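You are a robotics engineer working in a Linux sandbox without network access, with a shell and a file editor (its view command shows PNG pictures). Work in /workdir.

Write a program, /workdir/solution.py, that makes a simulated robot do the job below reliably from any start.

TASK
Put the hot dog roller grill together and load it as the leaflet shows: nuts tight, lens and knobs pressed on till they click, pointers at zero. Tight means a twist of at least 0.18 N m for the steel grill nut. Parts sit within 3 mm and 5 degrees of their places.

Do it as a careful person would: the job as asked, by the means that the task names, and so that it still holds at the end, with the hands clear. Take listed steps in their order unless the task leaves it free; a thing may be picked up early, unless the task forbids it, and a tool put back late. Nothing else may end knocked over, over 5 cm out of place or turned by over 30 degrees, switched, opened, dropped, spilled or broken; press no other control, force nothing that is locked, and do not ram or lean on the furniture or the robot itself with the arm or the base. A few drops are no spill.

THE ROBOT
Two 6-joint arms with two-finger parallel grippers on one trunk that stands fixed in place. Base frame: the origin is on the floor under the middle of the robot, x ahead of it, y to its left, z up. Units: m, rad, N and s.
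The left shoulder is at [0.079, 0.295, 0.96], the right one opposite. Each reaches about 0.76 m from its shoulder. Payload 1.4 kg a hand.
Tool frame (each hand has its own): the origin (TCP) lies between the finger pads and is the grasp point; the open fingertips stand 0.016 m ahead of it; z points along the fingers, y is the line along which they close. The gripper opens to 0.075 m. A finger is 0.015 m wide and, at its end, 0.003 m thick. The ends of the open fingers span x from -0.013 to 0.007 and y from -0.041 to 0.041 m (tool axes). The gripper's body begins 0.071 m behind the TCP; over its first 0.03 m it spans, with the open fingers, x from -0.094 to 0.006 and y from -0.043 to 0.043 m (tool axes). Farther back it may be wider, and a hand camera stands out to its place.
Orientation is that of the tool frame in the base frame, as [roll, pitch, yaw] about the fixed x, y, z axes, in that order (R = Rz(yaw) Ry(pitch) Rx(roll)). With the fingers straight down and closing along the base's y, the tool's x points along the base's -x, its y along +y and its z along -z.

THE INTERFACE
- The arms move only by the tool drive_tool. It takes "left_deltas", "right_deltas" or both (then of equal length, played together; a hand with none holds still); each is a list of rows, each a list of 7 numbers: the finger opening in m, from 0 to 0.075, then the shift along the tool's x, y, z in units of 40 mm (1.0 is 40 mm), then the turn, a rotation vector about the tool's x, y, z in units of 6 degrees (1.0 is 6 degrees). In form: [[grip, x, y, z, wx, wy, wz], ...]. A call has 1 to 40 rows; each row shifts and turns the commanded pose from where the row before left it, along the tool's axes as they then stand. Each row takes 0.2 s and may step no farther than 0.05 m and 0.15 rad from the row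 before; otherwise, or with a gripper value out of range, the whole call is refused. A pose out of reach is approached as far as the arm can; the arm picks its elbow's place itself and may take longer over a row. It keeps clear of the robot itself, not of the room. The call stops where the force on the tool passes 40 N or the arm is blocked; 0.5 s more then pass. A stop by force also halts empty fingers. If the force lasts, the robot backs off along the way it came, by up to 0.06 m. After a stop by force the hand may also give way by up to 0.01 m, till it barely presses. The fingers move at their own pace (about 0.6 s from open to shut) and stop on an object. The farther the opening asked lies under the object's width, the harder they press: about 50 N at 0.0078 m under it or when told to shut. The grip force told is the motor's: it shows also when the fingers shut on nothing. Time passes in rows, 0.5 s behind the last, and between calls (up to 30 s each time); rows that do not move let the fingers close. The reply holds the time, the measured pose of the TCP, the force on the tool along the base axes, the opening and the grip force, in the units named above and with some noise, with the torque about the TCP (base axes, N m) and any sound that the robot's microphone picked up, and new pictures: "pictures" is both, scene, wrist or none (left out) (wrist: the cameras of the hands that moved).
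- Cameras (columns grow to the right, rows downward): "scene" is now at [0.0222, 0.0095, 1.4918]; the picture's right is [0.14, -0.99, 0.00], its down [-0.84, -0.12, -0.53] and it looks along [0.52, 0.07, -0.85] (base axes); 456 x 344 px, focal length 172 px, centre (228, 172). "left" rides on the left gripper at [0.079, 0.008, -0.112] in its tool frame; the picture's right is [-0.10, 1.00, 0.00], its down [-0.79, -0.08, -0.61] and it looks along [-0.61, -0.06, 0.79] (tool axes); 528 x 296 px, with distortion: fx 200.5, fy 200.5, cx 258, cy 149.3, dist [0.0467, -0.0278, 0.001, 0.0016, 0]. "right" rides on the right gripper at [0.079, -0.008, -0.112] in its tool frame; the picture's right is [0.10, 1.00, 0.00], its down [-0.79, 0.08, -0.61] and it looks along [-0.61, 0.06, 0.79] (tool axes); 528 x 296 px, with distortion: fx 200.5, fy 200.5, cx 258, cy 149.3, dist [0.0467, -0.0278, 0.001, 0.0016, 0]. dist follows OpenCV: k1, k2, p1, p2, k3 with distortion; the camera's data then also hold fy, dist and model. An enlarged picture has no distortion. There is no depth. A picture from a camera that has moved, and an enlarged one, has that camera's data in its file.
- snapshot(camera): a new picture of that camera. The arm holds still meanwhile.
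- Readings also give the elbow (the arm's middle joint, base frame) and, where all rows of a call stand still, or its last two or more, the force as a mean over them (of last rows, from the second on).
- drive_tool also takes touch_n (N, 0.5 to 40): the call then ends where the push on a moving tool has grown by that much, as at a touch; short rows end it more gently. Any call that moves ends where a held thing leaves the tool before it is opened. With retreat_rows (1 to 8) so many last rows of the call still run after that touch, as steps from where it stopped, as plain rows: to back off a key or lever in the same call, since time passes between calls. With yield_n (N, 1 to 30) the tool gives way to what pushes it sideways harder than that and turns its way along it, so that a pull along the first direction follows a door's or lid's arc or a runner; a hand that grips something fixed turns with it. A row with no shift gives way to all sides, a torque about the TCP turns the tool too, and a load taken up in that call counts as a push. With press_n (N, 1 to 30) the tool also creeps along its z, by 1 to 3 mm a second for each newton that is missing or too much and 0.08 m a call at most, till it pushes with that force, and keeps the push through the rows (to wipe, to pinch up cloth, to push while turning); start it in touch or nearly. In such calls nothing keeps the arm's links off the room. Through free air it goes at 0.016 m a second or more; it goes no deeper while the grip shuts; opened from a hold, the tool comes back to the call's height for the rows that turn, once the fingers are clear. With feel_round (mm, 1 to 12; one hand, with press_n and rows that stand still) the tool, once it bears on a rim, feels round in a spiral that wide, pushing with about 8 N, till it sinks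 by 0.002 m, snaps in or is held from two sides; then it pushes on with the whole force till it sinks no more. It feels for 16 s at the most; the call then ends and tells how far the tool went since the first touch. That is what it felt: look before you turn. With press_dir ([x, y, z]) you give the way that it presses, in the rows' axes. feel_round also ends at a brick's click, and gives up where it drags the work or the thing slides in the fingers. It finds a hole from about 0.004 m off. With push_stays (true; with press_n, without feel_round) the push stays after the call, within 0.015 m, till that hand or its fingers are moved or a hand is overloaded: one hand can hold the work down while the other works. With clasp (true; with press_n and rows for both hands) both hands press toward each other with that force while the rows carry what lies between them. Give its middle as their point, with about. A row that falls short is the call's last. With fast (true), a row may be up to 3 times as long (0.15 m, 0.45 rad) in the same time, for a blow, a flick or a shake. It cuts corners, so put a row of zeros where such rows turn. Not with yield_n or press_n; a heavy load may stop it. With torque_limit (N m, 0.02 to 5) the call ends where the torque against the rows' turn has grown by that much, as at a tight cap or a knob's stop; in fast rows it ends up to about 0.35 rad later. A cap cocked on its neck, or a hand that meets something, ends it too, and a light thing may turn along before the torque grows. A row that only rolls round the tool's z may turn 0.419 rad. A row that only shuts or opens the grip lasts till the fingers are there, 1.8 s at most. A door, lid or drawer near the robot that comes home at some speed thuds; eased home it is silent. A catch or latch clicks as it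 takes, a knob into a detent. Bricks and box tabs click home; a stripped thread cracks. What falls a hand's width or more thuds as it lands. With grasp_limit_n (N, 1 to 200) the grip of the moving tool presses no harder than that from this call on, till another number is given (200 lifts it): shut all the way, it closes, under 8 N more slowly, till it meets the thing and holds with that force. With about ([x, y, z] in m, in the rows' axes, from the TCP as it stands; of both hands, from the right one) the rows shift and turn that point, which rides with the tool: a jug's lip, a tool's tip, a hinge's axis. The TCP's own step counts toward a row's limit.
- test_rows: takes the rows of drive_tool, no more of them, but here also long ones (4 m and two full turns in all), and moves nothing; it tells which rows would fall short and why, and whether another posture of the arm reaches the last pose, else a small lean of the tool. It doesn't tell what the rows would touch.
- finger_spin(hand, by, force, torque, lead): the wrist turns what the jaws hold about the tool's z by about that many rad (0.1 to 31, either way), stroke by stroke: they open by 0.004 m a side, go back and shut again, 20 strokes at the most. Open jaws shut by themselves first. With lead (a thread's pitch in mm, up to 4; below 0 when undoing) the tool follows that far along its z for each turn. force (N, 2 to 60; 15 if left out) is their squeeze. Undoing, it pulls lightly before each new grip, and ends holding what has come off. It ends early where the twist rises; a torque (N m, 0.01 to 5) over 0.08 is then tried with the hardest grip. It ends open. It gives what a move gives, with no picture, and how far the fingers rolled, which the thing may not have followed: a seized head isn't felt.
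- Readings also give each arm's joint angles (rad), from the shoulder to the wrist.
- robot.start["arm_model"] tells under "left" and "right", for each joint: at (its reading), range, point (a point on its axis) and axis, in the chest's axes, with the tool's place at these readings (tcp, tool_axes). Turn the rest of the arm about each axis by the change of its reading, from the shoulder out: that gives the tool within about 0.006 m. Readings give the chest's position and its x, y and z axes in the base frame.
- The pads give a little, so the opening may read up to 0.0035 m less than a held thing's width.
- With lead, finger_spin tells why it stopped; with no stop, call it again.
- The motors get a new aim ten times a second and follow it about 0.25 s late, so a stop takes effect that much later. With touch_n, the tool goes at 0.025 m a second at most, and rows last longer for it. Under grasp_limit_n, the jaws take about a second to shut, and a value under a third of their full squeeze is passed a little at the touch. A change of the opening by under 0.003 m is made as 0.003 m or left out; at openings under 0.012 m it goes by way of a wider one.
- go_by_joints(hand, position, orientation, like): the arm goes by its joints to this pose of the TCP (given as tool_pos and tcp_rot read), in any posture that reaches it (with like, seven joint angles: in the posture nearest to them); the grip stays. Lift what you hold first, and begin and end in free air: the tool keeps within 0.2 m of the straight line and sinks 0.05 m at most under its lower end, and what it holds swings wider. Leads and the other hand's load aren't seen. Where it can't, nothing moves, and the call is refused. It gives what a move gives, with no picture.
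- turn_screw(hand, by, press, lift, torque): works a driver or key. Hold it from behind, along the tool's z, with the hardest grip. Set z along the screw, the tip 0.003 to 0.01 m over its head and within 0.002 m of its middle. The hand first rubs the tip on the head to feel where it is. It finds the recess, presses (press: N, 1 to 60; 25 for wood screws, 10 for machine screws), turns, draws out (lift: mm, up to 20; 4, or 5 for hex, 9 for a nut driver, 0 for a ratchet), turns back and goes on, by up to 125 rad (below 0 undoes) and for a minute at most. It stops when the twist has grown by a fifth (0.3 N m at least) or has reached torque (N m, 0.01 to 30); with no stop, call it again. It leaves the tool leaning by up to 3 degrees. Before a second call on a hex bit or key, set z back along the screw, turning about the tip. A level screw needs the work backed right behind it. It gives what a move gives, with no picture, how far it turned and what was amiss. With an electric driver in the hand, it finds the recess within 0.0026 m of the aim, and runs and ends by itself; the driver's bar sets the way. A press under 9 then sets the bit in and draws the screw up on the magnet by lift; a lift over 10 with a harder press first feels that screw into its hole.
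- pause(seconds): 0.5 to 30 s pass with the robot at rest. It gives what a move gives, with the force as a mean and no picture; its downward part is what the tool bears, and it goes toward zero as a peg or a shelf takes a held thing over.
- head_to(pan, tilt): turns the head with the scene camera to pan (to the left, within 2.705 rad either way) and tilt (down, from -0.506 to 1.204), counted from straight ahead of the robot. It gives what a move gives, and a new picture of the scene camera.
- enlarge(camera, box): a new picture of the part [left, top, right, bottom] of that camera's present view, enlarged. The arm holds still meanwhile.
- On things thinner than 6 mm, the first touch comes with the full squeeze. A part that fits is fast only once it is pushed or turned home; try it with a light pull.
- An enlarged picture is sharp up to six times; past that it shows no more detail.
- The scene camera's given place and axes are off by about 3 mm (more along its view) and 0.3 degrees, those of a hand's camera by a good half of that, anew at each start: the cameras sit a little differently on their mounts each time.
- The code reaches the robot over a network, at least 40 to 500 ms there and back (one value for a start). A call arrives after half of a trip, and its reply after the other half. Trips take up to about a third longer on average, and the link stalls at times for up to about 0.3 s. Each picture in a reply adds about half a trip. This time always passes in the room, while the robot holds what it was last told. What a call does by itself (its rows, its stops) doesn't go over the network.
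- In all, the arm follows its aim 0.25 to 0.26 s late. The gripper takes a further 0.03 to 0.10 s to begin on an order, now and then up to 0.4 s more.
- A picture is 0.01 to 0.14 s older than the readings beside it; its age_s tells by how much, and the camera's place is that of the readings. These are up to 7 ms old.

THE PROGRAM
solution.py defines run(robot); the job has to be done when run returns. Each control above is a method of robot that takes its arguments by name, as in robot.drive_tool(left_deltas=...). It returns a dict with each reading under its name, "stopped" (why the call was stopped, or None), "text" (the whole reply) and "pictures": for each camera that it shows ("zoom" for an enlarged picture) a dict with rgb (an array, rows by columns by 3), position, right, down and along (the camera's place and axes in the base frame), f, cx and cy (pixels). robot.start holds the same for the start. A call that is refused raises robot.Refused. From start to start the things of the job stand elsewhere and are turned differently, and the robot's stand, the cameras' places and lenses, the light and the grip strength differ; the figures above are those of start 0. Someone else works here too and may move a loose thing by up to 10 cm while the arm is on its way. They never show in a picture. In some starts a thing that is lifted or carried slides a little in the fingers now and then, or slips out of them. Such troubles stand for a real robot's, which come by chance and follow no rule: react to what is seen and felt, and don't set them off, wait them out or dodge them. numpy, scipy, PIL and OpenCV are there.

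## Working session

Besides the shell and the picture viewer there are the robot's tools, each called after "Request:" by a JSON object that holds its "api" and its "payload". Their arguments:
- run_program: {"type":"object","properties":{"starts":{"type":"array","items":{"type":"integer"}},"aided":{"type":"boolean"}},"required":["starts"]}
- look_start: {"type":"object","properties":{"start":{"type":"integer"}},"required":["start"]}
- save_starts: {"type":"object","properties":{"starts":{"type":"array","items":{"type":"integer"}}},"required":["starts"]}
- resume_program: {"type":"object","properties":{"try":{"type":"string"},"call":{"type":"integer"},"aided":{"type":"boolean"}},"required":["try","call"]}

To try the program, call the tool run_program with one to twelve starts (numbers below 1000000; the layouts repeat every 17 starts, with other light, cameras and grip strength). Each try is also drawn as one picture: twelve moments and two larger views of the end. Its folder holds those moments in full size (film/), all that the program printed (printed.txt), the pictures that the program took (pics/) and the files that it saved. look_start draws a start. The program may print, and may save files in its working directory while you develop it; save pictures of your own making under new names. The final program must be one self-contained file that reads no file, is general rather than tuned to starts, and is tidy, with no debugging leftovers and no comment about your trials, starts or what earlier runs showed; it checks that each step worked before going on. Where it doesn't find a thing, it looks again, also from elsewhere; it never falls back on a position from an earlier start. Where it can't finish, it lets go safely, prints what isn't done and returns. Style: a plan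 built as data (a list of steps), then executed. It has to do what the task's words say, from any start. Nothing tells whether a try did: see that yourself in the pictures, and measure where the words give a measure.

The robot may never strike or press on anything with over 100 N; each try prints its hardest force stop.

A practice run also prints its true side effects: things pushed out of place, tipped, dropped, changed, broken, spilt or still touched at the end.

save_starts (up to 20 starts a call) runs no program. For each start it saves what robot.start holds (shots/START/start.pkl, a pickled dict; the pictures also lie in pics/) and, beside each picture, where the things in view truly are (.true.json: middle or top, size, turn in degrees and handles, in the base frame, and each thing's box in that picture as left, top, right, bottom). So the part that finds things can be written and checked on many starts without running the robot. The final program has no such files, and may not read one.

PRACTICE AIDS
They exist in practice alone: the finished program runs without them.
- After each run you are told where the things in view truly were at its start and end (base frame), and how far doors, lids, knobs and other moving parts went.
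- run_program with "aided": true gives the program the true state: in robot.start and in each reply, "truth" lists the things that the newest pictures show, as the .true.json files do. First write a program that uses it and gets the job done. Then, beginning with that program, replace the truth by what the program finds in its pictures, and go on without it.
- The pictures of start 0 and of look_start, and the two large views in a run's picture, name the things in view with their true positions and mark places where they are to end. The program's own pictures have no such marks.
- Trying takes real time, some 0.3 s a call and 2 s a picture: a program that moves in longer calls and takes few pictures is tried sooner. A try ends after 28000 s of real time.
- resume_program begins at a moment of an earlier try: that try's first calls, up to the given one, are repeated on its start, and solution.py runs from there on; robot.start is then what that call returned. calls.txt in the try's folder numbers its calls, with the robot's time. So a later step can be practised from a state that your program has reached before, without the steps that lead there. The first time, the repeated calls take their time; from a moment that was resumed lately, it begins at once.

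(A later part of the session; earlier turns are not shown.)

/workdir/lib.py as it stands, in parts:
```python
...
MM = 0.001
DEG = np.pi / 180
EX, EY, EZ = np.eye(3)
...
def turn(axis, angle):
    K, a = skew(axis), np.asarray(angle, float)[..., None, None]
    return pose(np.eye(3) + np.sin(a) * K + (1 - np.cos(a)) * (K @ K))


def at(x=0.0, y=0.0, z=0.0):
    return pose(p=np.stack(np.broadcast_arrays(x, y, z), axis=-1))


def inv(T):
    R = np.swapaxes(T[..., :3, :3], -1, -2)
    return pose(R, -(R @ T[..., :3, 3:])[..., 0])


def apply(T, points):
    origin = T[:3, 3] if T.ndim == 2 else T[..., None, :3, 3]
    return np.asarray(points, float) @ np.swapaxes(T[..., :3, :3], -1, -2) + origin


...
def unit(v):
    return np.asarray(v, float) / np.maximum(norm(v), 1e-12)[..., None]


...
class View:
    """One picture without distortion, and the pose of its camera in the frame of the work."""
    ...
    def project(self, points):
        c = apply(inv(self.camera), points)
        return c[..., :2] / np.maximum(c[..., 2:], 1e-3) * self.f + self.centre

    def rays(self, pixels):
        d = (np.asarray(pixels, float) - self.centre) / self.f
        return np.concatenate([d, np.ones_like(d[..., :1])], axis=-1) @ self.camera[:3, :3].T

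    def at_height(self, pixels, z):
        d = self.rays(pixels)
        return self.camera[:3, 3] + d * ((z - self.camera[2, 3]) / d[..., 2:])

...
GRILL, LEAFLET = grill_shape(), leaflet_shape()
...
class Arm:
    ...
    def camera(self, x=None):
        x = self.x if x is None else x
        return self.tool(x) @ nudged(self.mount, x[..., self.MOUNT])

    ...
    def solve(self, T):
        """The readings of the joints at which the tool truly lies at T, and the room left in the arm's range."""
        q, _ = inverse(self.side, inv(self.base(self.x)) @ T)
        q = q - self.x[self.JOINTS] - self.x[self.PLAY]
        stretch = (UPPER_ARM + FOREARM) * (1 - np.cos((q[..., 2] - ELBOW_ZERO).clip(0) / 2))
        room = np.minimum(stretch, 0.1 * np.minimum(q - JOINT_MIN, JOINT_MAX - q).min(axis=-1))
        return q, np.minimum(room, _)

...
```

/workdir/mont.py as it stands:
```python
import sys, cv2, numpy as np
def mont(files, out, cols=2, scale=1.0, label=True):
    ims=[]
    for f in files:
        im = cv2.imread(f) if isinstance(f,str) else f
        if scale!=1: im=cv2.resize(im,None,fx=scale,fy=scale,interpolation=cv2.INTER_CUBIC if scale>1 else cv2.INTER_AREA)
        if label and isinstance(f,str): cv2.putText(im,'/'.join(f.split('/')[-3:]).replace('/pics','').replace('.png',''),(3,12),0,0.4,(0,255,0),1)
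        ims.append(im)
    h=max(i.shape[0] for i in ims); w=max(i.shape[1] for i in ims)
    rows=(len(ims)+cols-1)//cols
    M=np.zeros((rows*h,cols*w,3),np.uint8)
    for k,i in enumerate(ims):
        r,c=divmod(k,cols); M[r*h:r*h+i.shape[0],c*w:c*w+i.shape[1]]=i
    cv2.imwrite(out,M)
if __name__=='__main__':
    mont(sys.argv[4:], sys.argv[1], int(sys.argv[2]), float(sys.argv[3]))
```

View /workdir/v/a.png

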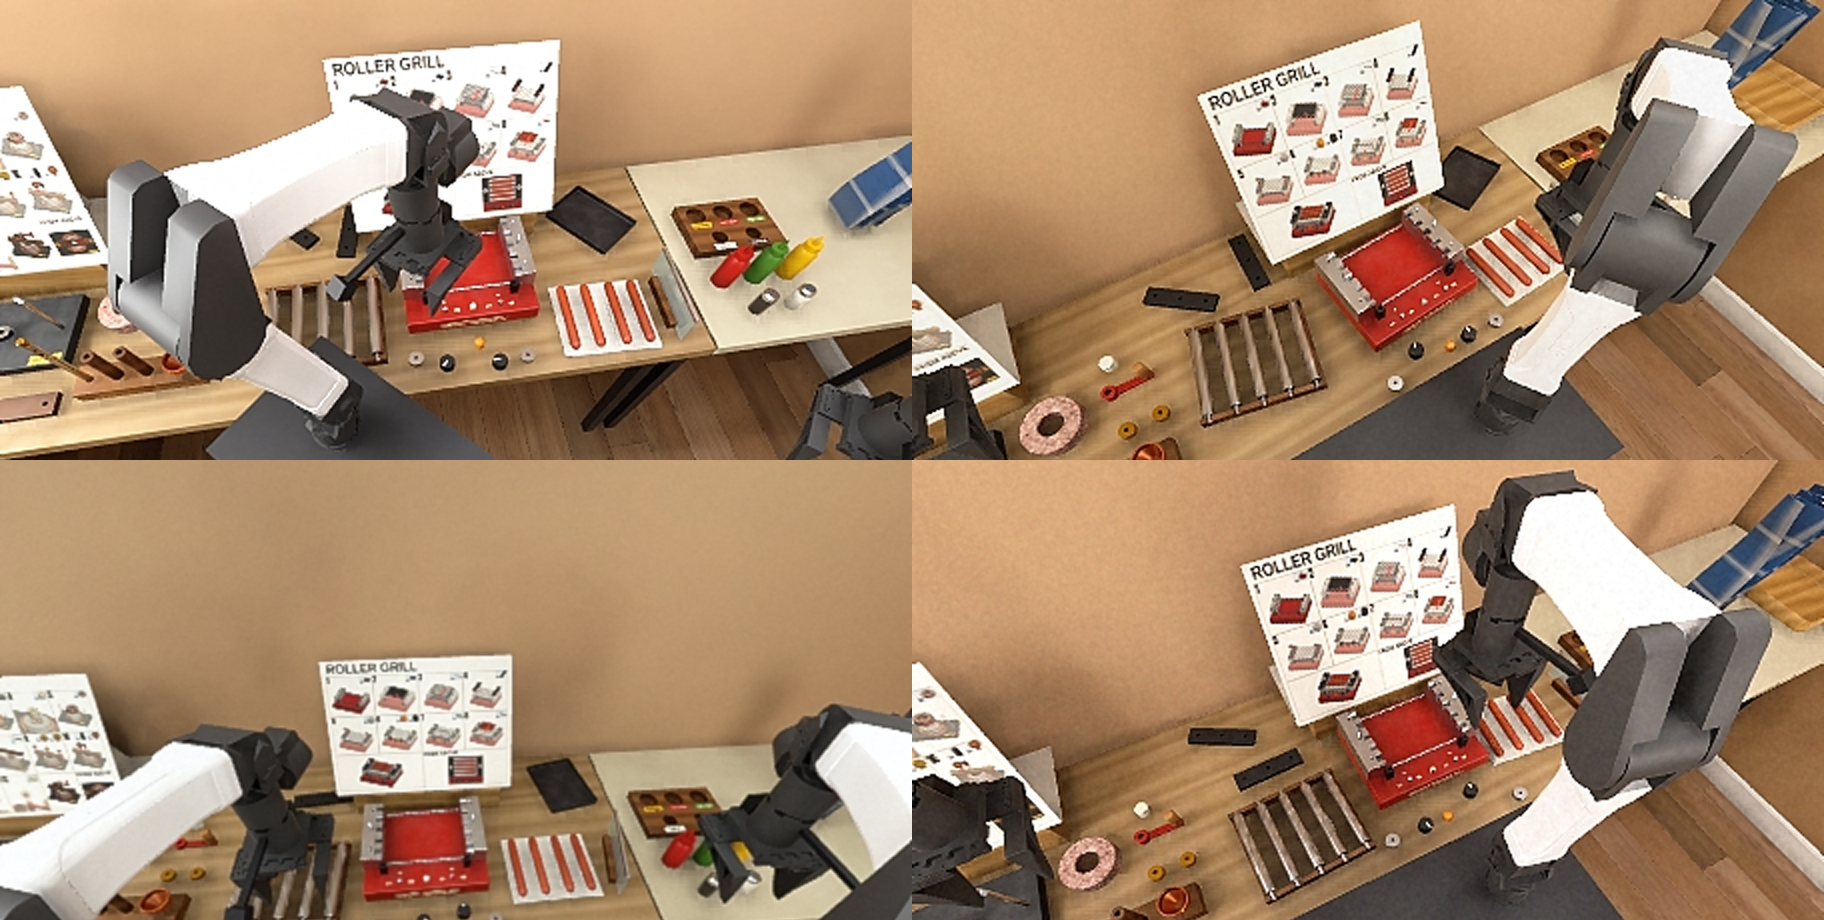

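```bash
cd /workdir && for n in 15 2 5 6; do ls runs/012_start$n/pics | grep png | tr '\n' ' '; echo; done; cat src/d_vision.py | head -80
```

```text
000_left.png 000_right.png 000_scene.png 004_scene.png 005_zoom.png 006_zoom.png 007_zoom.png 008_zoom.png 009_zoom.png 010_zoom.png 011_zoom.png 013_zoom.png 014_zoom.png 015_zoom.png 
000_left.png 000_right.png 000_scene.png 004_scene.png 005_zoom.png 006_zoom.png 007_zoom.png 008_zoom.png 009_zoom.png 010_zoom.png 011_zoom.png 012_zoom.png 013_zoom.png 015_zoom.png 
000_left.png 000_right.png 000_scene.png 004_scene.png 005_zoom.png 006_zoom.png 007_zoom.png 008_zoom.png 010_zoom.png 011_zoom.png 012_zoom.png 013_zoom.png 014_zoom.png 015_zoom.png 
000_left.png 000_right.png 000_scene.png 004_scene.png 005_zoom.png 006_zoom.png 007_zoom.png 008_zoom.png 010_zoom.png 011_zoom.png 012_zoom.png 013_zoom.png 014_zoom.png 015_zoom.png 
# ---------------------------------------------------------------- fitting shapes to pictures

def camera_pose(picture):
    axes = np.array([picture["right"], picture["down"], picture["along"]], float).T
    return pose(Rotation.from_matrix(axes).as_matrix(), picture["position"])


class View:
    """One picture without distortion, and the pose of its camera in the frame of the work."""

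    def __init__(self, picture, camera=None):
        self.camera = camera_pose(picture) if camera is None else camera
        self.f = picture["f"]
        self.centre = np.array([picture["cx"], picture["cy"]]) - 0.5
        self.rgb = np.ascontiguousarray(picture["rgb"][..., :3])
        if picture.get("dist") is not None:
            K = np.array([[self.f, 0, self.centre[0]], [0, self.f, self.centre[1]], [0, 0, 1]])
            size = self.rgb.shape[1::-1]
            maps = cv2.initUndistortRectifyMap(K, np.array(picture["dist"], float), None, K, size, cv2.CV_32FC1)
            self.rgb = cv2.remap(self.rgb, *maps, cv2.INTER_LINEAR, borderMode=cv2.BORDER_REPLICATE)
        self.size = np.array(self.rgb.shape[1::-1])
        mix = np.array([[0.33, 0.5, 0.17], [0.6, -0.6, 0], [0.35, 0.35, -0.7]], np.float32)
        tone = 255 * (self.rgb.astype(np.float32) / 255) ** 0.8
        self.image = cv2.GaussianBlur(tone @ mix.T, (0, 0), 0.8)
        self.maps = {}

    def project(self, points):
        c = apply(inv(self.camera), points)
        return c[..., :2] / np.maximum(c[..., 2:], 1e-3) * self.f + self.centre

    def rays(self, pixels):
        d = (np.asarray(pixels, float) - self.centre) / self.f
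        return np.concatenate([d, np.ones_like(d[..., :1])], axis=-1) @ self.camera[:3, :3].T

    def at_height(self, pixels, z):
        d = self.rays(pixels)
        return self.camera[:3, 3] + d * ((z - self.camera[2, 3]) / d[..., 2:])

    def holds(self, pixels, margin=3):
        return np.all((pixels >= margin) & (pixels <= self.size - 1 - margin), axis=-1)

    def sample(self, image, pixels):
        flat = pixels.reshape(len(pixels), -1, 2).astype(np.float32)
        out = cv2.remap(image, flat[..., 0], flat[..., 1], cv2.INTER_LINEAR, borderMode=cv2.BORDER_REPLICATE)
        return out.reshape(pixels.shape[:-1] + image.shape[2:])

    def edge_maps(self, reach):
        """For each of 12 directions, how clear an edge across it lies near each pixel (0 to 1)."""
        if None not in self.maps:
            gx, gy = (cv2.Sobel(self.image, cv2.CV_32F, i, 1 - i) / 8 for i in (1, 0))
            xx, xy, yy = (cv2.GaussianBlur((a * b).sum(axis=2), (0, 0), 1.0)
                          for a, b in ((gx, gx), (gx, gy), (gy, gy)))
            strength = np.sqrt(np.hypot(xx - yy, 2 * xy))
            angle = 0.5 * np.arctan2(2 * xy, xx - yy)
            crest = strength / (cv2.dilate(strength, np.ones((5, 5), np.uint8)) + 0.3)
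            clear = crest ** 2 * strength ** 2 / (strength ** 2 + 6.0)
            self.maps[None] = [clear * np.cos(angle - k * np.pi / 12) ** 16 for k in range(12)]
        if reach not in self.maps:
            disc = cv2.getStructuringElement(cv2.MORPH_ELLIPSE, (2 * reach + 1,) * 2)
            self.maps[reach] = np.array([cv2.GaussianBlur(cv2.dilate(m, disc), (0, 0), 0.5 + 0.6 * reach)
                                         for m in self.maps[None]])
        return self.maps[reach]

    def normals(self, points, steps):
        pixels = self.project(points)
        along = self.project(points + steps) - pixels
        return pixels, unit(along[..., ::-1] * (1, -1)), norm(along)

    def visible(self, shape, T, screens=(), spacing=5.0):
        """Evenly spaced edge points of the shape at T that this picture shows, in the shape's frame."""
        eye = apply(inv(T), self.camera[:3, 3])
        points, steps = shape.edges(eye)
        pixels, _, length = self.normals(apply(T, points), steps @ T[:3, :3].T)
        ahead = apply(inv(self.camera) @ T, points)[:, 2] > 0.02
        run = np.cumsum(length * (self.holds(pixels) & ahead)) // spacing
        keep = np.flatnonzero(np.diff(run, prepend=0) > 0)
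        keep = keep[~shape.hides(eye, points[keep], -0.15 * MM)]
        for other, place, margin in screens:
            keep = keep[~other.hides(apply(inv(place), self.camera[:3, 3]), apply(inv(place) @ T, points[keep]), margin)]
        return points[keep], steps[keep], keep
```

```bash
cd /workdir && cat > lf.py <<'E'
import sys,json,pickle,glob,numpy as np,cv2
from lib import *
def G_of(n):
    tr=json.load(open(f'/workdir/shots/{n}/pics/000_scene.true.json'))['things']
    g=[t for t in tr if t['name']=='roller grill'][0]; return at(*g['centre'][:2],0.74)@turn(EZ,(g['yaw']+90)*DEG)
def load(f):
    d=json.load(open(f[:-3]+'json')); return d,cv2.imread(f)[:,:,::-1]
if __name__=='__main__':
    print(load('runs/012_start15/pics/006_zoom.png')[0])
    import mont
E
python3 -c "
import json;print(json.load(open('runs/012_start15/pics/006_zoom.json')))"; python3 mont.py v/a.png 3 1.0 runs/012_start15/pics/0{05,10,11,15}_zoom.png runs/012_start2/pics/0{05,10,12}_zoom.png runs/012_start5/pics/0{05,12}_zoom.png
```

```text
{'position': [0.0077, -0.0316, 1.4854], 'right': [-0.508, -0.8614, 0.0], 'down': [-0.7719, 0.4552, -0.4438], 'along': [0.3823, -0.2254, -0.8961], 'f': 939.3, 'cx': 168.7, 'cy': 329.3, 'age_s': 0.042}
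```

View /workdir/v/a.png

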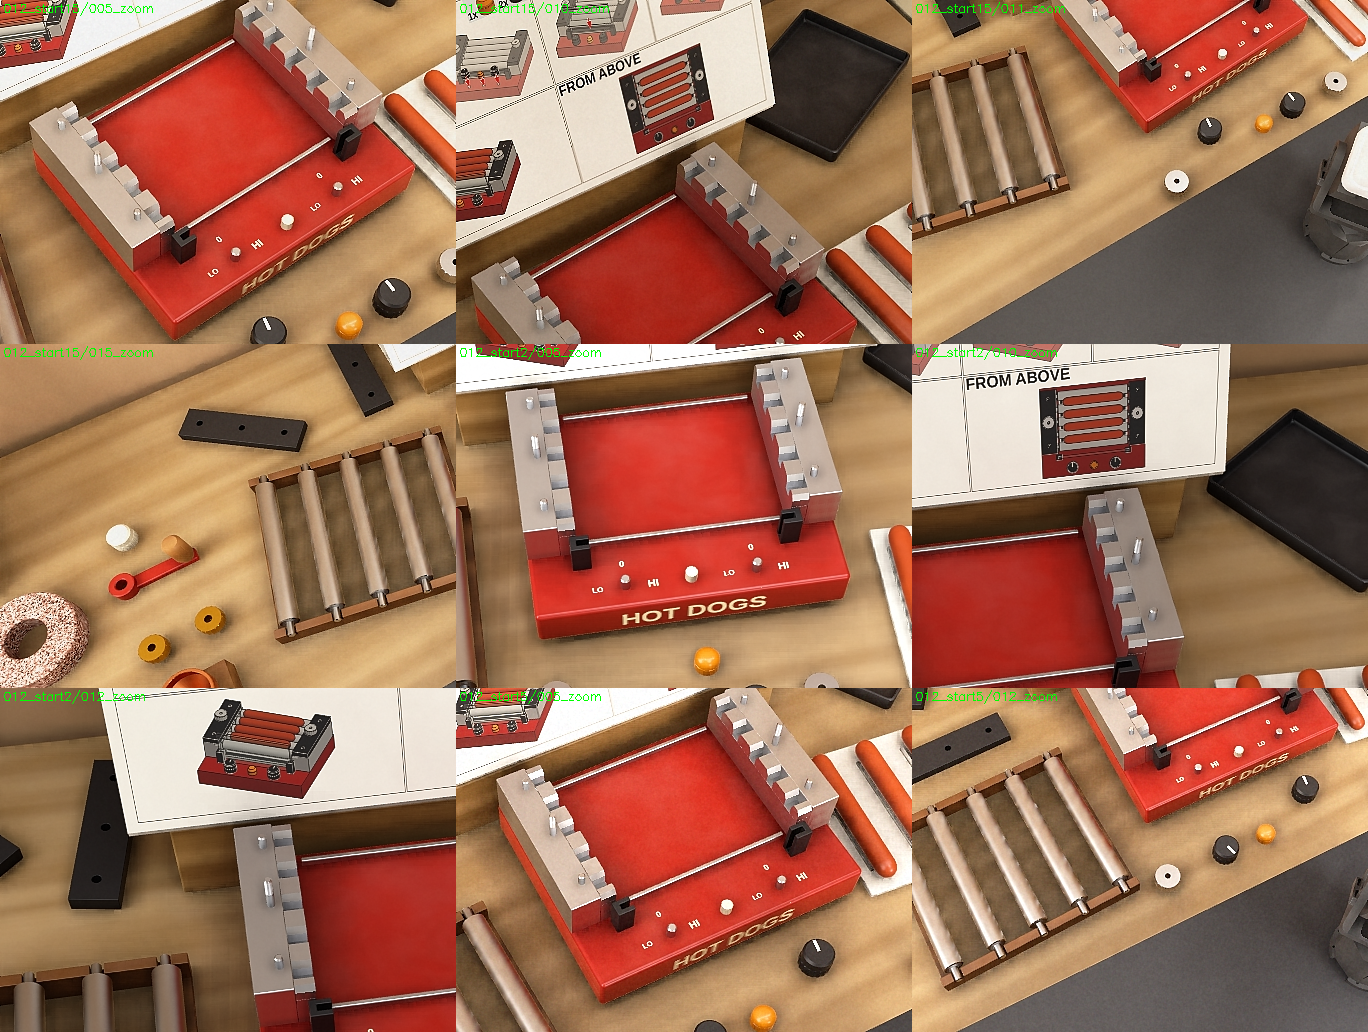

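```bash
cd /workdir && cat > lf2.py <<'E'
from lf import *
def V(n,k):
    d,im=load(f'runs/012_start{n}/pics/{k:03d}_zoom.png' if k>4 else f'runs/012_start{n}/pics/{k:03d}_scene.png'); d['rgb']=im; v=View(d); v.camera=inv(G_of(n))@v.camera; return v
def tri(obs):
    A=np.zeros((3,3)); b=np.zeros(3)
    for v,p in obs:
        d=unit(v.rays(p)); M=np.eye(3)-np.outer(d,d); A+=M; b+=M@v.camera[:3,3]
    return np.linalg.solve(A,b)*1e3
np.set_printoptions(precision=0,suppress=True)
print('board LL',tri([(V(2,12),(128,146)),(V(15,15),(391,27))]),'LR',tri([(V(2,10),(313,128)),(V(15,10),(319,103))]))
for n,k,p in ((2,12,(182,204)),(15,15,(421,54)),(2,10,(272,194)),(15,10,(279,163))): print(V(n,k).at_height(p,0)*1e3)
for n,k,p in ((2,12,(128,146)),(15,15,(391,27)),(2,10,(313,128)),(15,10,(319,103))): print([V(n,k).at_height(p,z)[:2]*1e3 for z in (.07,.08,.09)])
ims=[]
for n in (2,15,5,6):
    v=V(n,4); im=cv2.resize(v.rgb[:,:,::-1],None,fx=4,fy=4,interpolation=cv2.INTER_CUBIC)
    for co in LEAFLET.corners[:-1]:
        for u,w in (v.project(co)+.5)*4-.5: cv2.circle(im,(int(u),int(w)),3,(0,255,0),-1)
    for y in np.arange(-.6,.6,.02):
        u,w=(v.project(np.array([.28,y,0]))+.5)*4-.5; cv2.circle(im,(int(u),int(w)),2,(255,0,0),-1)
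    c=(v.project(np.array([.2,0,.15]))*4).astype(int); im=cv2.copyMakeBorder(im,400,400,400,400,0); ims.append(im[c[1]+100:c[1]+700,c[0]:c[0]+800])
cv2.imwrite('v/a.png',np.vstack([np.hstack(ims[:2]),np.hstack(ims[2:])]))
E
python3 lf2.py
```

```text
board LL [163. 207.  48.] LR [ 115. -212.   80.]
[124. 179.   0.]
[157. 180.   0.]
[ 117. -191.    0.]
[ 137. -194.    0.]
[array([124., 208.]), array([114., 206.]), array([105., 205.])]
[array([163., 205.]), array([155., 207.]), array([147., 209.])]
[array([ 120., -214.]), array([ 111., -209.]), array([ 101., -205.])]
[array([ 126., -224.]), array([ 119., -215.]), array([ 111., -207.])]
```

View /workdir/v/a.png

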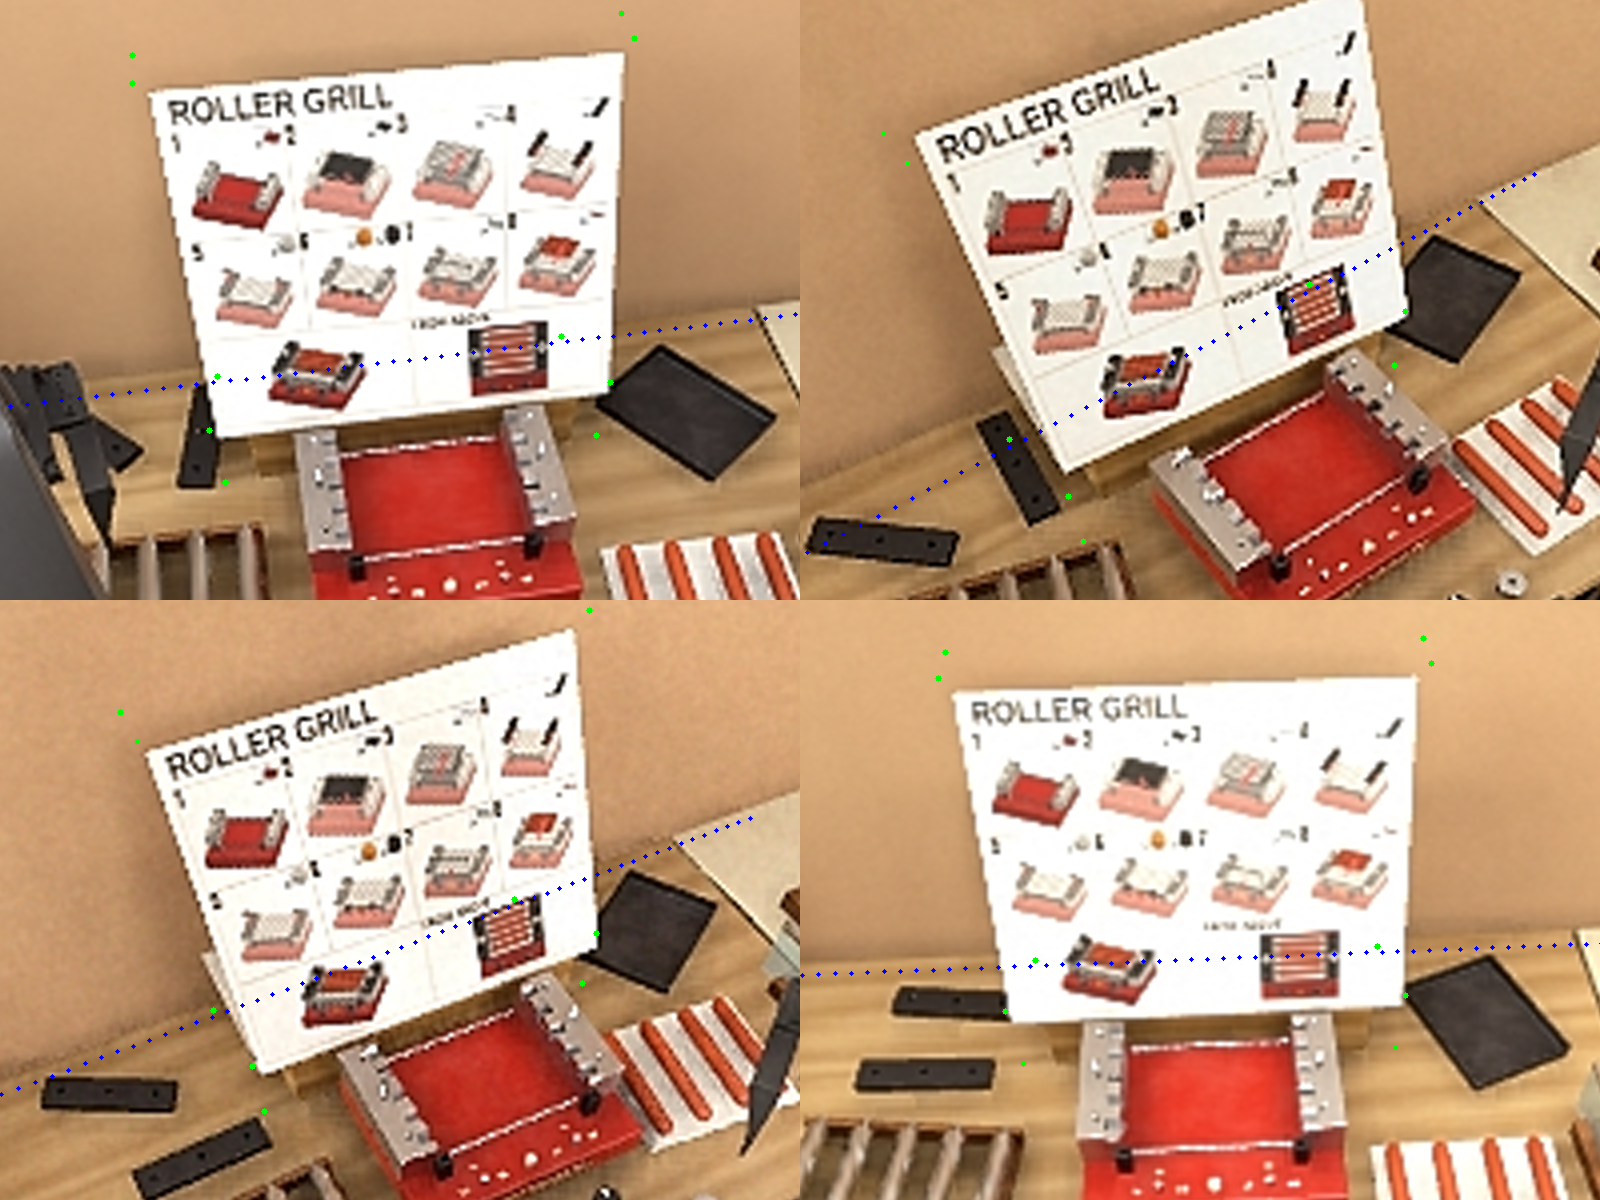

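```bash
cd /workdir && cat > lf3.py <<'E'
from lf import *
from scipy.optimize import least_squares
np.set_printoptions(precision=1,suppress=True)
def V(n,k):
    d,im=load(f'runs/012_start{n}/pics/{k:03d}_zoom.png' if k>4 else f'runs/012_start{n}/pics/{k:03d}_scene.png'); d['rgb']=im; v=View(d); v.camera=inv(G_of(n))@v.camera; return v
O={2:[(150,92),(623,53),(609,393),(218,438)],15:[(116,132),None,(607,322),(265,472)],5:[(148,151),(573,29),(599,346),(262,475)],6:[(153,91),(617,77),(603,405),(211,422)]}
obs=[]
for i,(n,c4) in enumerate(O.items()):
    v=V(n,4); c=(v.project(np.array([.2,0,.15]))*4).astype(int)
    for j,p in enumerate(c4):
        if p: obs.append((i,j,v,(np.array(p)+c+(-400,-300)+.5)/4-.5))
def corners(x): z,t,h,w=x[:4]; return np.array([(h*np.sin(t*DEG),w,z+h*np.cos(t*DEG)),(h*np.sin(t*DEG),-w,z+h*np.cos(t*DEG)),(0,-w,z),(0,w,z)])*MM
def P(x,i): return at(x[4+3*i]*MM,x[5+3*i]*MM)@turn(EZ,x[6+3*i]*DEG)
def res(x): return np.r_[np.concatenate([v.project(apply(P(x,i),corners(x)[j]))-p for i,j,v,p in obs]),(x[3]-210)/FIX]
for FIX in (100,0.01):
    r=least_squares(res,np.r_[80,25,297,210,[120,0,0]*4]); print(r.x[:4],r.x[4:].reshape(4,3),np.std(r.fun))
x=r.x
for i,n,k,p in ((0,2,12,(182,204)),(1,15,15,(421,54)),(0,2,10,(272,194)),(1,15,10,(279,163))): print('plinth',apply(inv(P(x,i)),V(n,k).at_height(p,0))*1e3)
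for i,n,p in ((0,2,(100,378)),(0,2,(740,304)),(1,15,(100,428)),(1,15,(660,205)),(2,5,(100,402)),(2,5,(650,244)),(3,6,(60,332)),(3,6,(700,322))):
    v=V(n,4); c=(v.project(np.array([.2,0,.15]))*4).astype(int); print('wall',n,apply(inv(P(x,i)),v.at_height((np.array(p)+c+(-400,-300)+.5)/4-.5,0))*1e3)
E
python3 lf3.py; sed -n 80,210p src/d_vision.py; cat src/b_shape.py | sed -n 1,129p
```

```text
[ 43.4  30.5 315.7 219.4] [[145.8  -7.2  -0.7]
 [159.2 -22.1  -5.8]
 [134.8 -15.8  -0.5]
 [144.1   0.9   0.3]] 0.21988458411264236
[ 73.7  30.5 302.1 210. ] [[116.4  -2.3  -0.7]
 [136.3  -6.4  -5.8]
 [111.2  -1.8  -0.5]
 [114.4   0.    0.3]] 0.22072624539500263
plinth [  5.  181.4   0. ]
plinth [  1.7 187.8   0. ]
plinth [   3.4 -188.2    0. ]
plinth [  19.4 -186.8    0. ]
wall 2 [189.8 360.3   0. ]
wall 2 [ 200.3 -451.9    0. ]
wall 15 [208.7 338.5   0. ]
wall 15 [ 202.8 -447.7    0. ]
wall 5 [250.9 340.1   0. ]
wall 5 [ 191.6 -436.9   -0. ]
wall 6 [242.2 442.    0. ]
wall 6 [ 210.9 -380.3   -0. ]
        return points[keep], steps[keep], keep

    def nearest_edges(self, pixels, normals, reach):
        """Along each normal: how far off the likeliest edge lies, and how clear it is (0 to 1)."""
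        n = int(np.ceil(reach)) + 2
        s = np.arange(-n, n + 1.0)
        tangents = normals[:, ::-1] * (1, -1)
        grid = (pixels[:, None, None] + s[:, None, None] * normals[:, None, None]
                + np.array([-1.5, 0, 1.5])[:, None] * tangents[:, None, None])
        patch = self.sample(self.image, grid)
        profile = patch.mean(axis=2)
        slope = norm(profile[:, 2:] - profile[:, :-2]) / 2
        askew = norm(patch[:, 2:-2, 2] - patch[:, 2:-2, 0]) / 3
        before, here, after = slope[:, :-2], slope[:, 1:-1], slope[:, 2:]
        clear = here ** 2 / (here ** 2 + 6.0) * (here >= before) * (here > after) * (askew < 0.6 * here)
        place = s[2:-2] + 0.5 * (after - before) / np.maximum(2 * here - before - after, 1e-6) * (clear > 0)
        best = np.argmax(clear * here ** 0.3 * np.exp(-2 * (place / reach) ** 2), axis=1)
        rows = np.arange(len(pixels))
        return place[rows, best], clear[rows, best] * self.holds(pixels)


class Fit:
    """A pose found in pictures, its covariance, and the share of its edges that the pictures bear out."""

    def __init__(self, T, covariance, share, count):
        self.T, self.covariance, self.share, self.count = T, covariance, share, count


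def rate_poses(shape, poses, views, screens=(), reach=2, spacing=8.0, like=None):
    """How well the edges of the shape meet the pictures' edges at each of many like poses."""
    total, count = np.zeros(len(poses)), 0
    for view in views:
        points, steps, _ = view.visible(shape, poses[len(poses) // 2] if like is None else like, screens, spacing)
        if not len(points):
            continue
        maps = view.edge_maps(reach)
        for i in range(0, len(poses), 2000):
            turns = poses[i:i + 2000, :3, :3].transpose(0, 2, 1)
            pixels, normals, _ = view.normals(points @ turns + poses[i:i + 2000, None, :3, 3], steps @ turns)
            k = np.rint(np.arctan2(normals[..., 1], normals[..., 0]) * 12 / np.pi).astype(int) % 12
            u, v = np.clip(np.rint(pixels), 0, view.size - 1).astype(int).transpose(2, 0, 1)
            total[i:i + 2000] += np.where(view.holds(pixels), maps[k, v, u], 0.2).sum(axis=1)
        count += len(points)
    return total / max(count, 1)


def refine(shape, T, views, prior, covariance, screens=(), reaches=(8, 6, 4, 3, 2.5, 2, 2), spacing=5.0):
    """Pull the shape's edges onto the pictures' edges, from T on, held near the prior pose."""
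    weight_of_prior = np.linalg.inv(covariance)
    for i, reach in enumerate(reaches):
        if i % 3 == 0:
            seen = [view.visible(shape, T, screens, spacing)[:2] for view in views]
        rows, errors, clears = [np.zeros((0, 6))], [np.zeros(0)], [np.zeros(0)]
        for view, (points, steps) in zip(views, seen):
            if len(points):
                world = apply(T, points)
                pixels, normals, _ = view.normals(world, steps @ T[:3, :3].T)
                error, clear = view.nearest_edges(pixels, normals, reach)
                rows.append(pixel_rates(view, world, pixels, normals, T[:3, 3]))
                errors.append(error)
                clears.append(clear)
        J, error, clear = np.concatenate(rows), np.concatenate(errors), np.concatenate(clears)
        away, d = offset(prior, T), np.zeros(6)
        for _ in range(4):
            left = error - J @ d
            w = clear / (1 + (left / (0.35 * reach)) ** 2) ** 2 / (0.6 * reach) ** 2
            information = J.T @ (J * w[:, None]) + weight_of_prior
            d = np.linalg.solve(information, J.T @ (w * error) - weight_of_prior @ away)
        T = nudged(T, d)
    share = np.mean(clear * np.exp(-(left / 1.2) ** 2)) if len(error) else 0.0
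    return Fit(T, np.linalg.inv(information), share, len(error))


def pixel_rates(view, points, pixels, normals, centre):
    """How each pixel moves along its normal as the points are nudged about centre."""
    R = view.camera[:3, :3]
    depth = (points - view.camera[:3, 3]) @ R[:, 2]
    pull = np.c_[normals * view.f, -((pixels - view.centre) * normals).sum(axis=1)] / depth[:, None] @ R.T
    return np.c_[pull, np.cross(points - centre, pull)]


def locate(shape, prior, covariance, views, screens=(), enough=0.72, samples=2000):
    """Search the poses that the covariance allows around the prior, and refine the best of them."""
    first = refine(shape, prior, views, prior, covariance, screens)
    if first.share >= enough or not first.count:
        return first
    random = np.random.default_rng(0)
    values, vectors = np.linalg.eigh(covariance)
    root = vectors * np.sqrt(np.maximum(values, 0))
    kept = np.zeros((1, 6))
    for scale, reach in ((1.0, 6), (0.4, 3), (0.15, 2)):
        z = np.r_[kept, kept[random.integers(len(kept), size=samples)] + scale * random.normal(size=(samples, 6))]
        poses = nudged(prior, z @ root.T)
        score = rate_poses(shape, poses, views, screens, reach, 14.0, prior) - 0.003 * (z ** 2).sum(axis=1)
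        best = np.argsort(-score)[:20]
        kept = z[best]
    fits = [refine(shape, T, views, prior, covariance, screens) for T in poses[best[:3]]]
    whiten = np.linalg.inv(root)
    return max([first, *fits], key=lambda fit: fit.share - 0.003 * norm(whiten @ offset(prior, fit.T)) ** 2)


def zoom_box(wide, points, most):
    """The part of a wide view, of its own proportions, that shows the points; at most so many times enlarged."""
    points = points[apply(inv(wide.camera), points)[:, 2] > 0.02]
    pixels = np.clip(wide.project(points), 0, wide.size) if len(points) else np.array([(0, 0), wide.size])
    low, high = pixels.min(axis=0), pixels.max(axis=0)
    size = wide.size * np.clip(((high - low) / wide.size).max(), 1 / most, 0.9)
    corner = np.clip((low + high - size) / 2, 0, wide.size - size)
    return [int(c) for c in (*corner, *(corner + size))]


def padded(points, margin):
    return (np.reshape(points, (-1, 1, 3)) + margin * np.r_[np.eye(3), -np.eye(3)]).reshape(-1, 3)


def stitch(views, frame, x, y):
    """One picture, from straight above at 1 mm a pixel, of the ranges x and y of a frame, out of views with one eye."""
    eye = apply(inv(frame), views[0].camera[:3, 3])
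    rows, columns = np.arange(x[1], x[0], -MM), np.arange(y[1], y[0], -MM)
    points = apply(frame, np.c_[tuple(grid(rows, columns, [0]))]).reshape(len(rows), -1, 3)
    total, weight = np.zeros(points.shape, np.float32), np.full(points.shape[:2] + (1,), 1e-6, np.float32)
    for view in views:
        pixels = view.project(points)
        inside = np.minimum(pixels, view.size - 1 - pixels).min(axis=2, keepdims=True).clip(0, 60) ** 2
        total += inside * view.sample(view.rgb, pixels)
        weight += inside
    picture = dict(rgb=(total / weight).astype(np.uint8), f=eye[2] / MM,
                   cx=(y[1] - eye[1]) / MM + 0.5, cy=(x[1] - eye[0]) / MM + 0.5)
    return View(picture, frame @ pose(np.array([-EY, -EX, -EZ]).T, eye))


# ---------------------------------------------------------------- shapes

class Shape:
    """A rigid thing: convex solids, and the edges that pictures show of it. Built in mm."""

    PITCH = 0.7

    def __init__(self):
        self.solids, self.corners, self.rods, self.balls = [], [], [], []
        self.points, self.steps = np.zeros((0, 3)), np.zeros((0, 3))

    def solid(self, corners):
        corners = np.asarray(corners, float) * MM
        planes = ConvexHull(corners).equations
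        self.solids.append(planes[np.unique(planes.round(5), axis=0, return_index=True)[1]])
        self.corners.append(corners)
        return self

    def _edge(self, points, steps):
        self.points = np.r_[self.points, points * MM]
        self.steps = np.r_[self.steps, np.broadcast_to(steps, points.shape) * MM]
        return self

    def line(self, *path):
        for a, b in zip(np.array(path[:-1], float), np.array(path[1:], float)):
            n = int(norm(b - a) / self.PITCH) + 1
            self._edge(a + np.outer(np.arange(n) + 0.5, b - a) / n, (b - a) / n)
        return self

    def ring(self, centre, radius, axis=EZ):
        u, v = across(axis)
        n = int(2 * np.pi * radius / self.PITCH * 2) + 1
        t = np.arange(n)[:, None] * 2 * np.pi / n
        return self._edge(np.array(centre) + radius * (np.cos(t) * u + np.sin(t) * v),
                          (np.cos(t) * v - np.sin(t) * u) * 2 * np.pi * radius / n)

    def prism(self, outline, along, edges=True):
        a = np.asarray(outline, float)
        b = a + along
        if edges:
            self.line(*a, a[0]).line(*b, b[0])
            for p, q in zip(a, b):
                self.line(p, q)
        return self.solid(np.r_[a, b])

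    def box(self, x, y, z, edges=True):
        outline = [(x[i], y[j], z[0]) for i, j in ((0, 0), (1, 0), (1, 1), (0, 1))]
        return self.prism(outline, (0, 0, z[1] - z[0]), edges)

    def outline(self, a, b, radius):
        """The two outlines of a cylinder, which depend on the point of view."""
        self.rods.append((np.array(a, float) * MM, np.array(b, float) * MM, radius * MM))
        return self

    def drum(self, a, b, radius, end_radius=None):
        u, v = across(np.subtract(b, a))
        t = np.linspace(0, 2 * np.pi, 16 if radius > 6 else 8, endpoint=False)[:, None]
        circle = np.cos(t) * u + np.sin(t) * v
        return self.solid(np.r_[radius * circle + a, (end_radius or radius) * circle + b])

    def rod(self, a, b, radius):
        return self.outline(a, b, radius).drum(a, b, radius)

    def ball(self, centre, radius, side):
        """The outline of the half of a ball that lies toward side."""
        self.balls.append((np.array(centre, float) * MM, radius * MM, np.array(side, float)))
        return self

    def add(self, other, T):
        for planes, corners in zip(other.solids, other.corners):
            normals = planes[:, :3] @ T[:3, :3].T
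            self.solids.append(np.c_[normals, planes[:, 3] - normals @ T[:3, 3]])
            self.corners.append(apply(T, corners))
        self.rods += [(apply(T, a), apply(T, b), radius) for a, b, radius in other.rods]
        self.balls += [(apply(T, centre), radius, T[:3, :3] @ side) for centre, radius, side in other.balls]
        return self._edge(apply(T, other.points) / MM, other.steps @ T[:3, :3].T / MM)

    def edges(self, eye):
        """Points on all edges and outlines as seen from eye, and the steps between them."""
        points, steps = [self.points], [self.steps]
        for a, b, radius in self.rods:
            axis = unit(b - a)
            out = eye - a - (eye - a) @ axis * axis
            k = radius / max(norm(out), radius)
            n = int(norm(b - a) / MM / self.PITCH) + 1
            for sign in (1, -1):
                rim = radius * (k * unit(out) + sign * np.sqrt(1 - k * k) * np.cross(axis, unit(out)))
                points.append(a + rim + np.outer(np.arange(n) + 0.5, b - a) / n)
                steps.append(np.tile((b - a) / n, (n, 1)))
        for centre, radius, side in self.balls:
            k = min(radius / norm(eye - centre), 1.0)
            u, v = across(eye - centre)
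            t = np.linspace(0, 2 * np.pi, 96, endpoint=False)[:, None]
            r = radius * np.sqrt(1 - k * k)
            rim = radius * k * unit(eye - centre) + r * (np.cos(t) * u + np.sin(t) * v)
            points.append(centre + rim)
            steps.append((np.cos(t) * v - np.sin(t) * u) * r * 2 * np.pi / 96 * (rim @ side > 0)[:, None])
        return np.concatenate(points), np.concatenate(steps)

    def surface(self):
        """Points spread over the edges and corners."""
        return np.concatenate([self.edges(EZ)[0][::14], *[corners[::2] for corners in self.corners]])

    def hides(self, eye, points, margin):
        """Which points the solids, grown by margin, hide from the eye."""
        hidden = np.zeros(len(points), bool)
        rays = points - eye
        for planes in self.solids:
            room = margin - planes[:, :3] @ eye - planes[:, 3]
            rate = rays @ planes[:, :3].T
            t = room / np.where(np.abs(rate) < 1e-12, 1e-12, rate)
            enter = np.where(rate < 0, t, 0).max(axis=1, initial=0)
            leave = np.where(rate >= 0, t, 1).min(axis=1, initial=1)
            hidden |= enter < leave
        return hidden

    def gap(self, points, most):
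        """A lower bound for each point's distance from the solids, up to most; below 0 inside."""
        def near(points, corners):
            return np.all((points > corners.min(axis=0) - most) & (points < corners.max(axis=0) + most), axis=1)

        gaps = np.full(len(points), float(most))
        rows = np.flatnonzero(near(points, np.concatenate(self.corners)))
        for planes, corners in zip(self.solids, self.corners) if len(rows) else ():
            close = rows[near(points[rows], corners)]
            gaps[close] = np.minimum(gaps[close], (points[close] @ planes[:, :3].T + planes[:, 3]).max(axis=1))
        return gaps
```

```bash
cd /workdir && ls runs/016_start7/ runs/015_start7 | grep -E "roller|cover" | head -30 | tr '\n' ' '; ls runs/015_start7/film | tr '\n' ' '
```

```text
o_0059_roller.jpg o_0064_roller.jpg o_0066_roller.jpg o_0069_roller.jpg o_0085_roller.jpg o_0090_roller.jpg o_0092_roller.jpg o_0095_roller.jpg o_0111_roller.jpg state_109_roller.pkl state_48_roller.pkl state_83_roller.pkl 00_0s.png 01_6s.png 02_32s.png 03_43s.png 04_62s.png 05_73s.png 06_90s.png 07_101s.png 08_119s.png 09_132s.png 10_165s.png 11_181s.png 
```

```bash
cd /workdir && python3 mont.py v/a.png 2 0.9 runs/015_start7/o_0059_roller.jpg runs/015_start7/o_0085_roller.jpg runs/015_start7/o_0111_roller.jpg runs/015_start7/film/11_181s.png
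```

```text
(no output)
```

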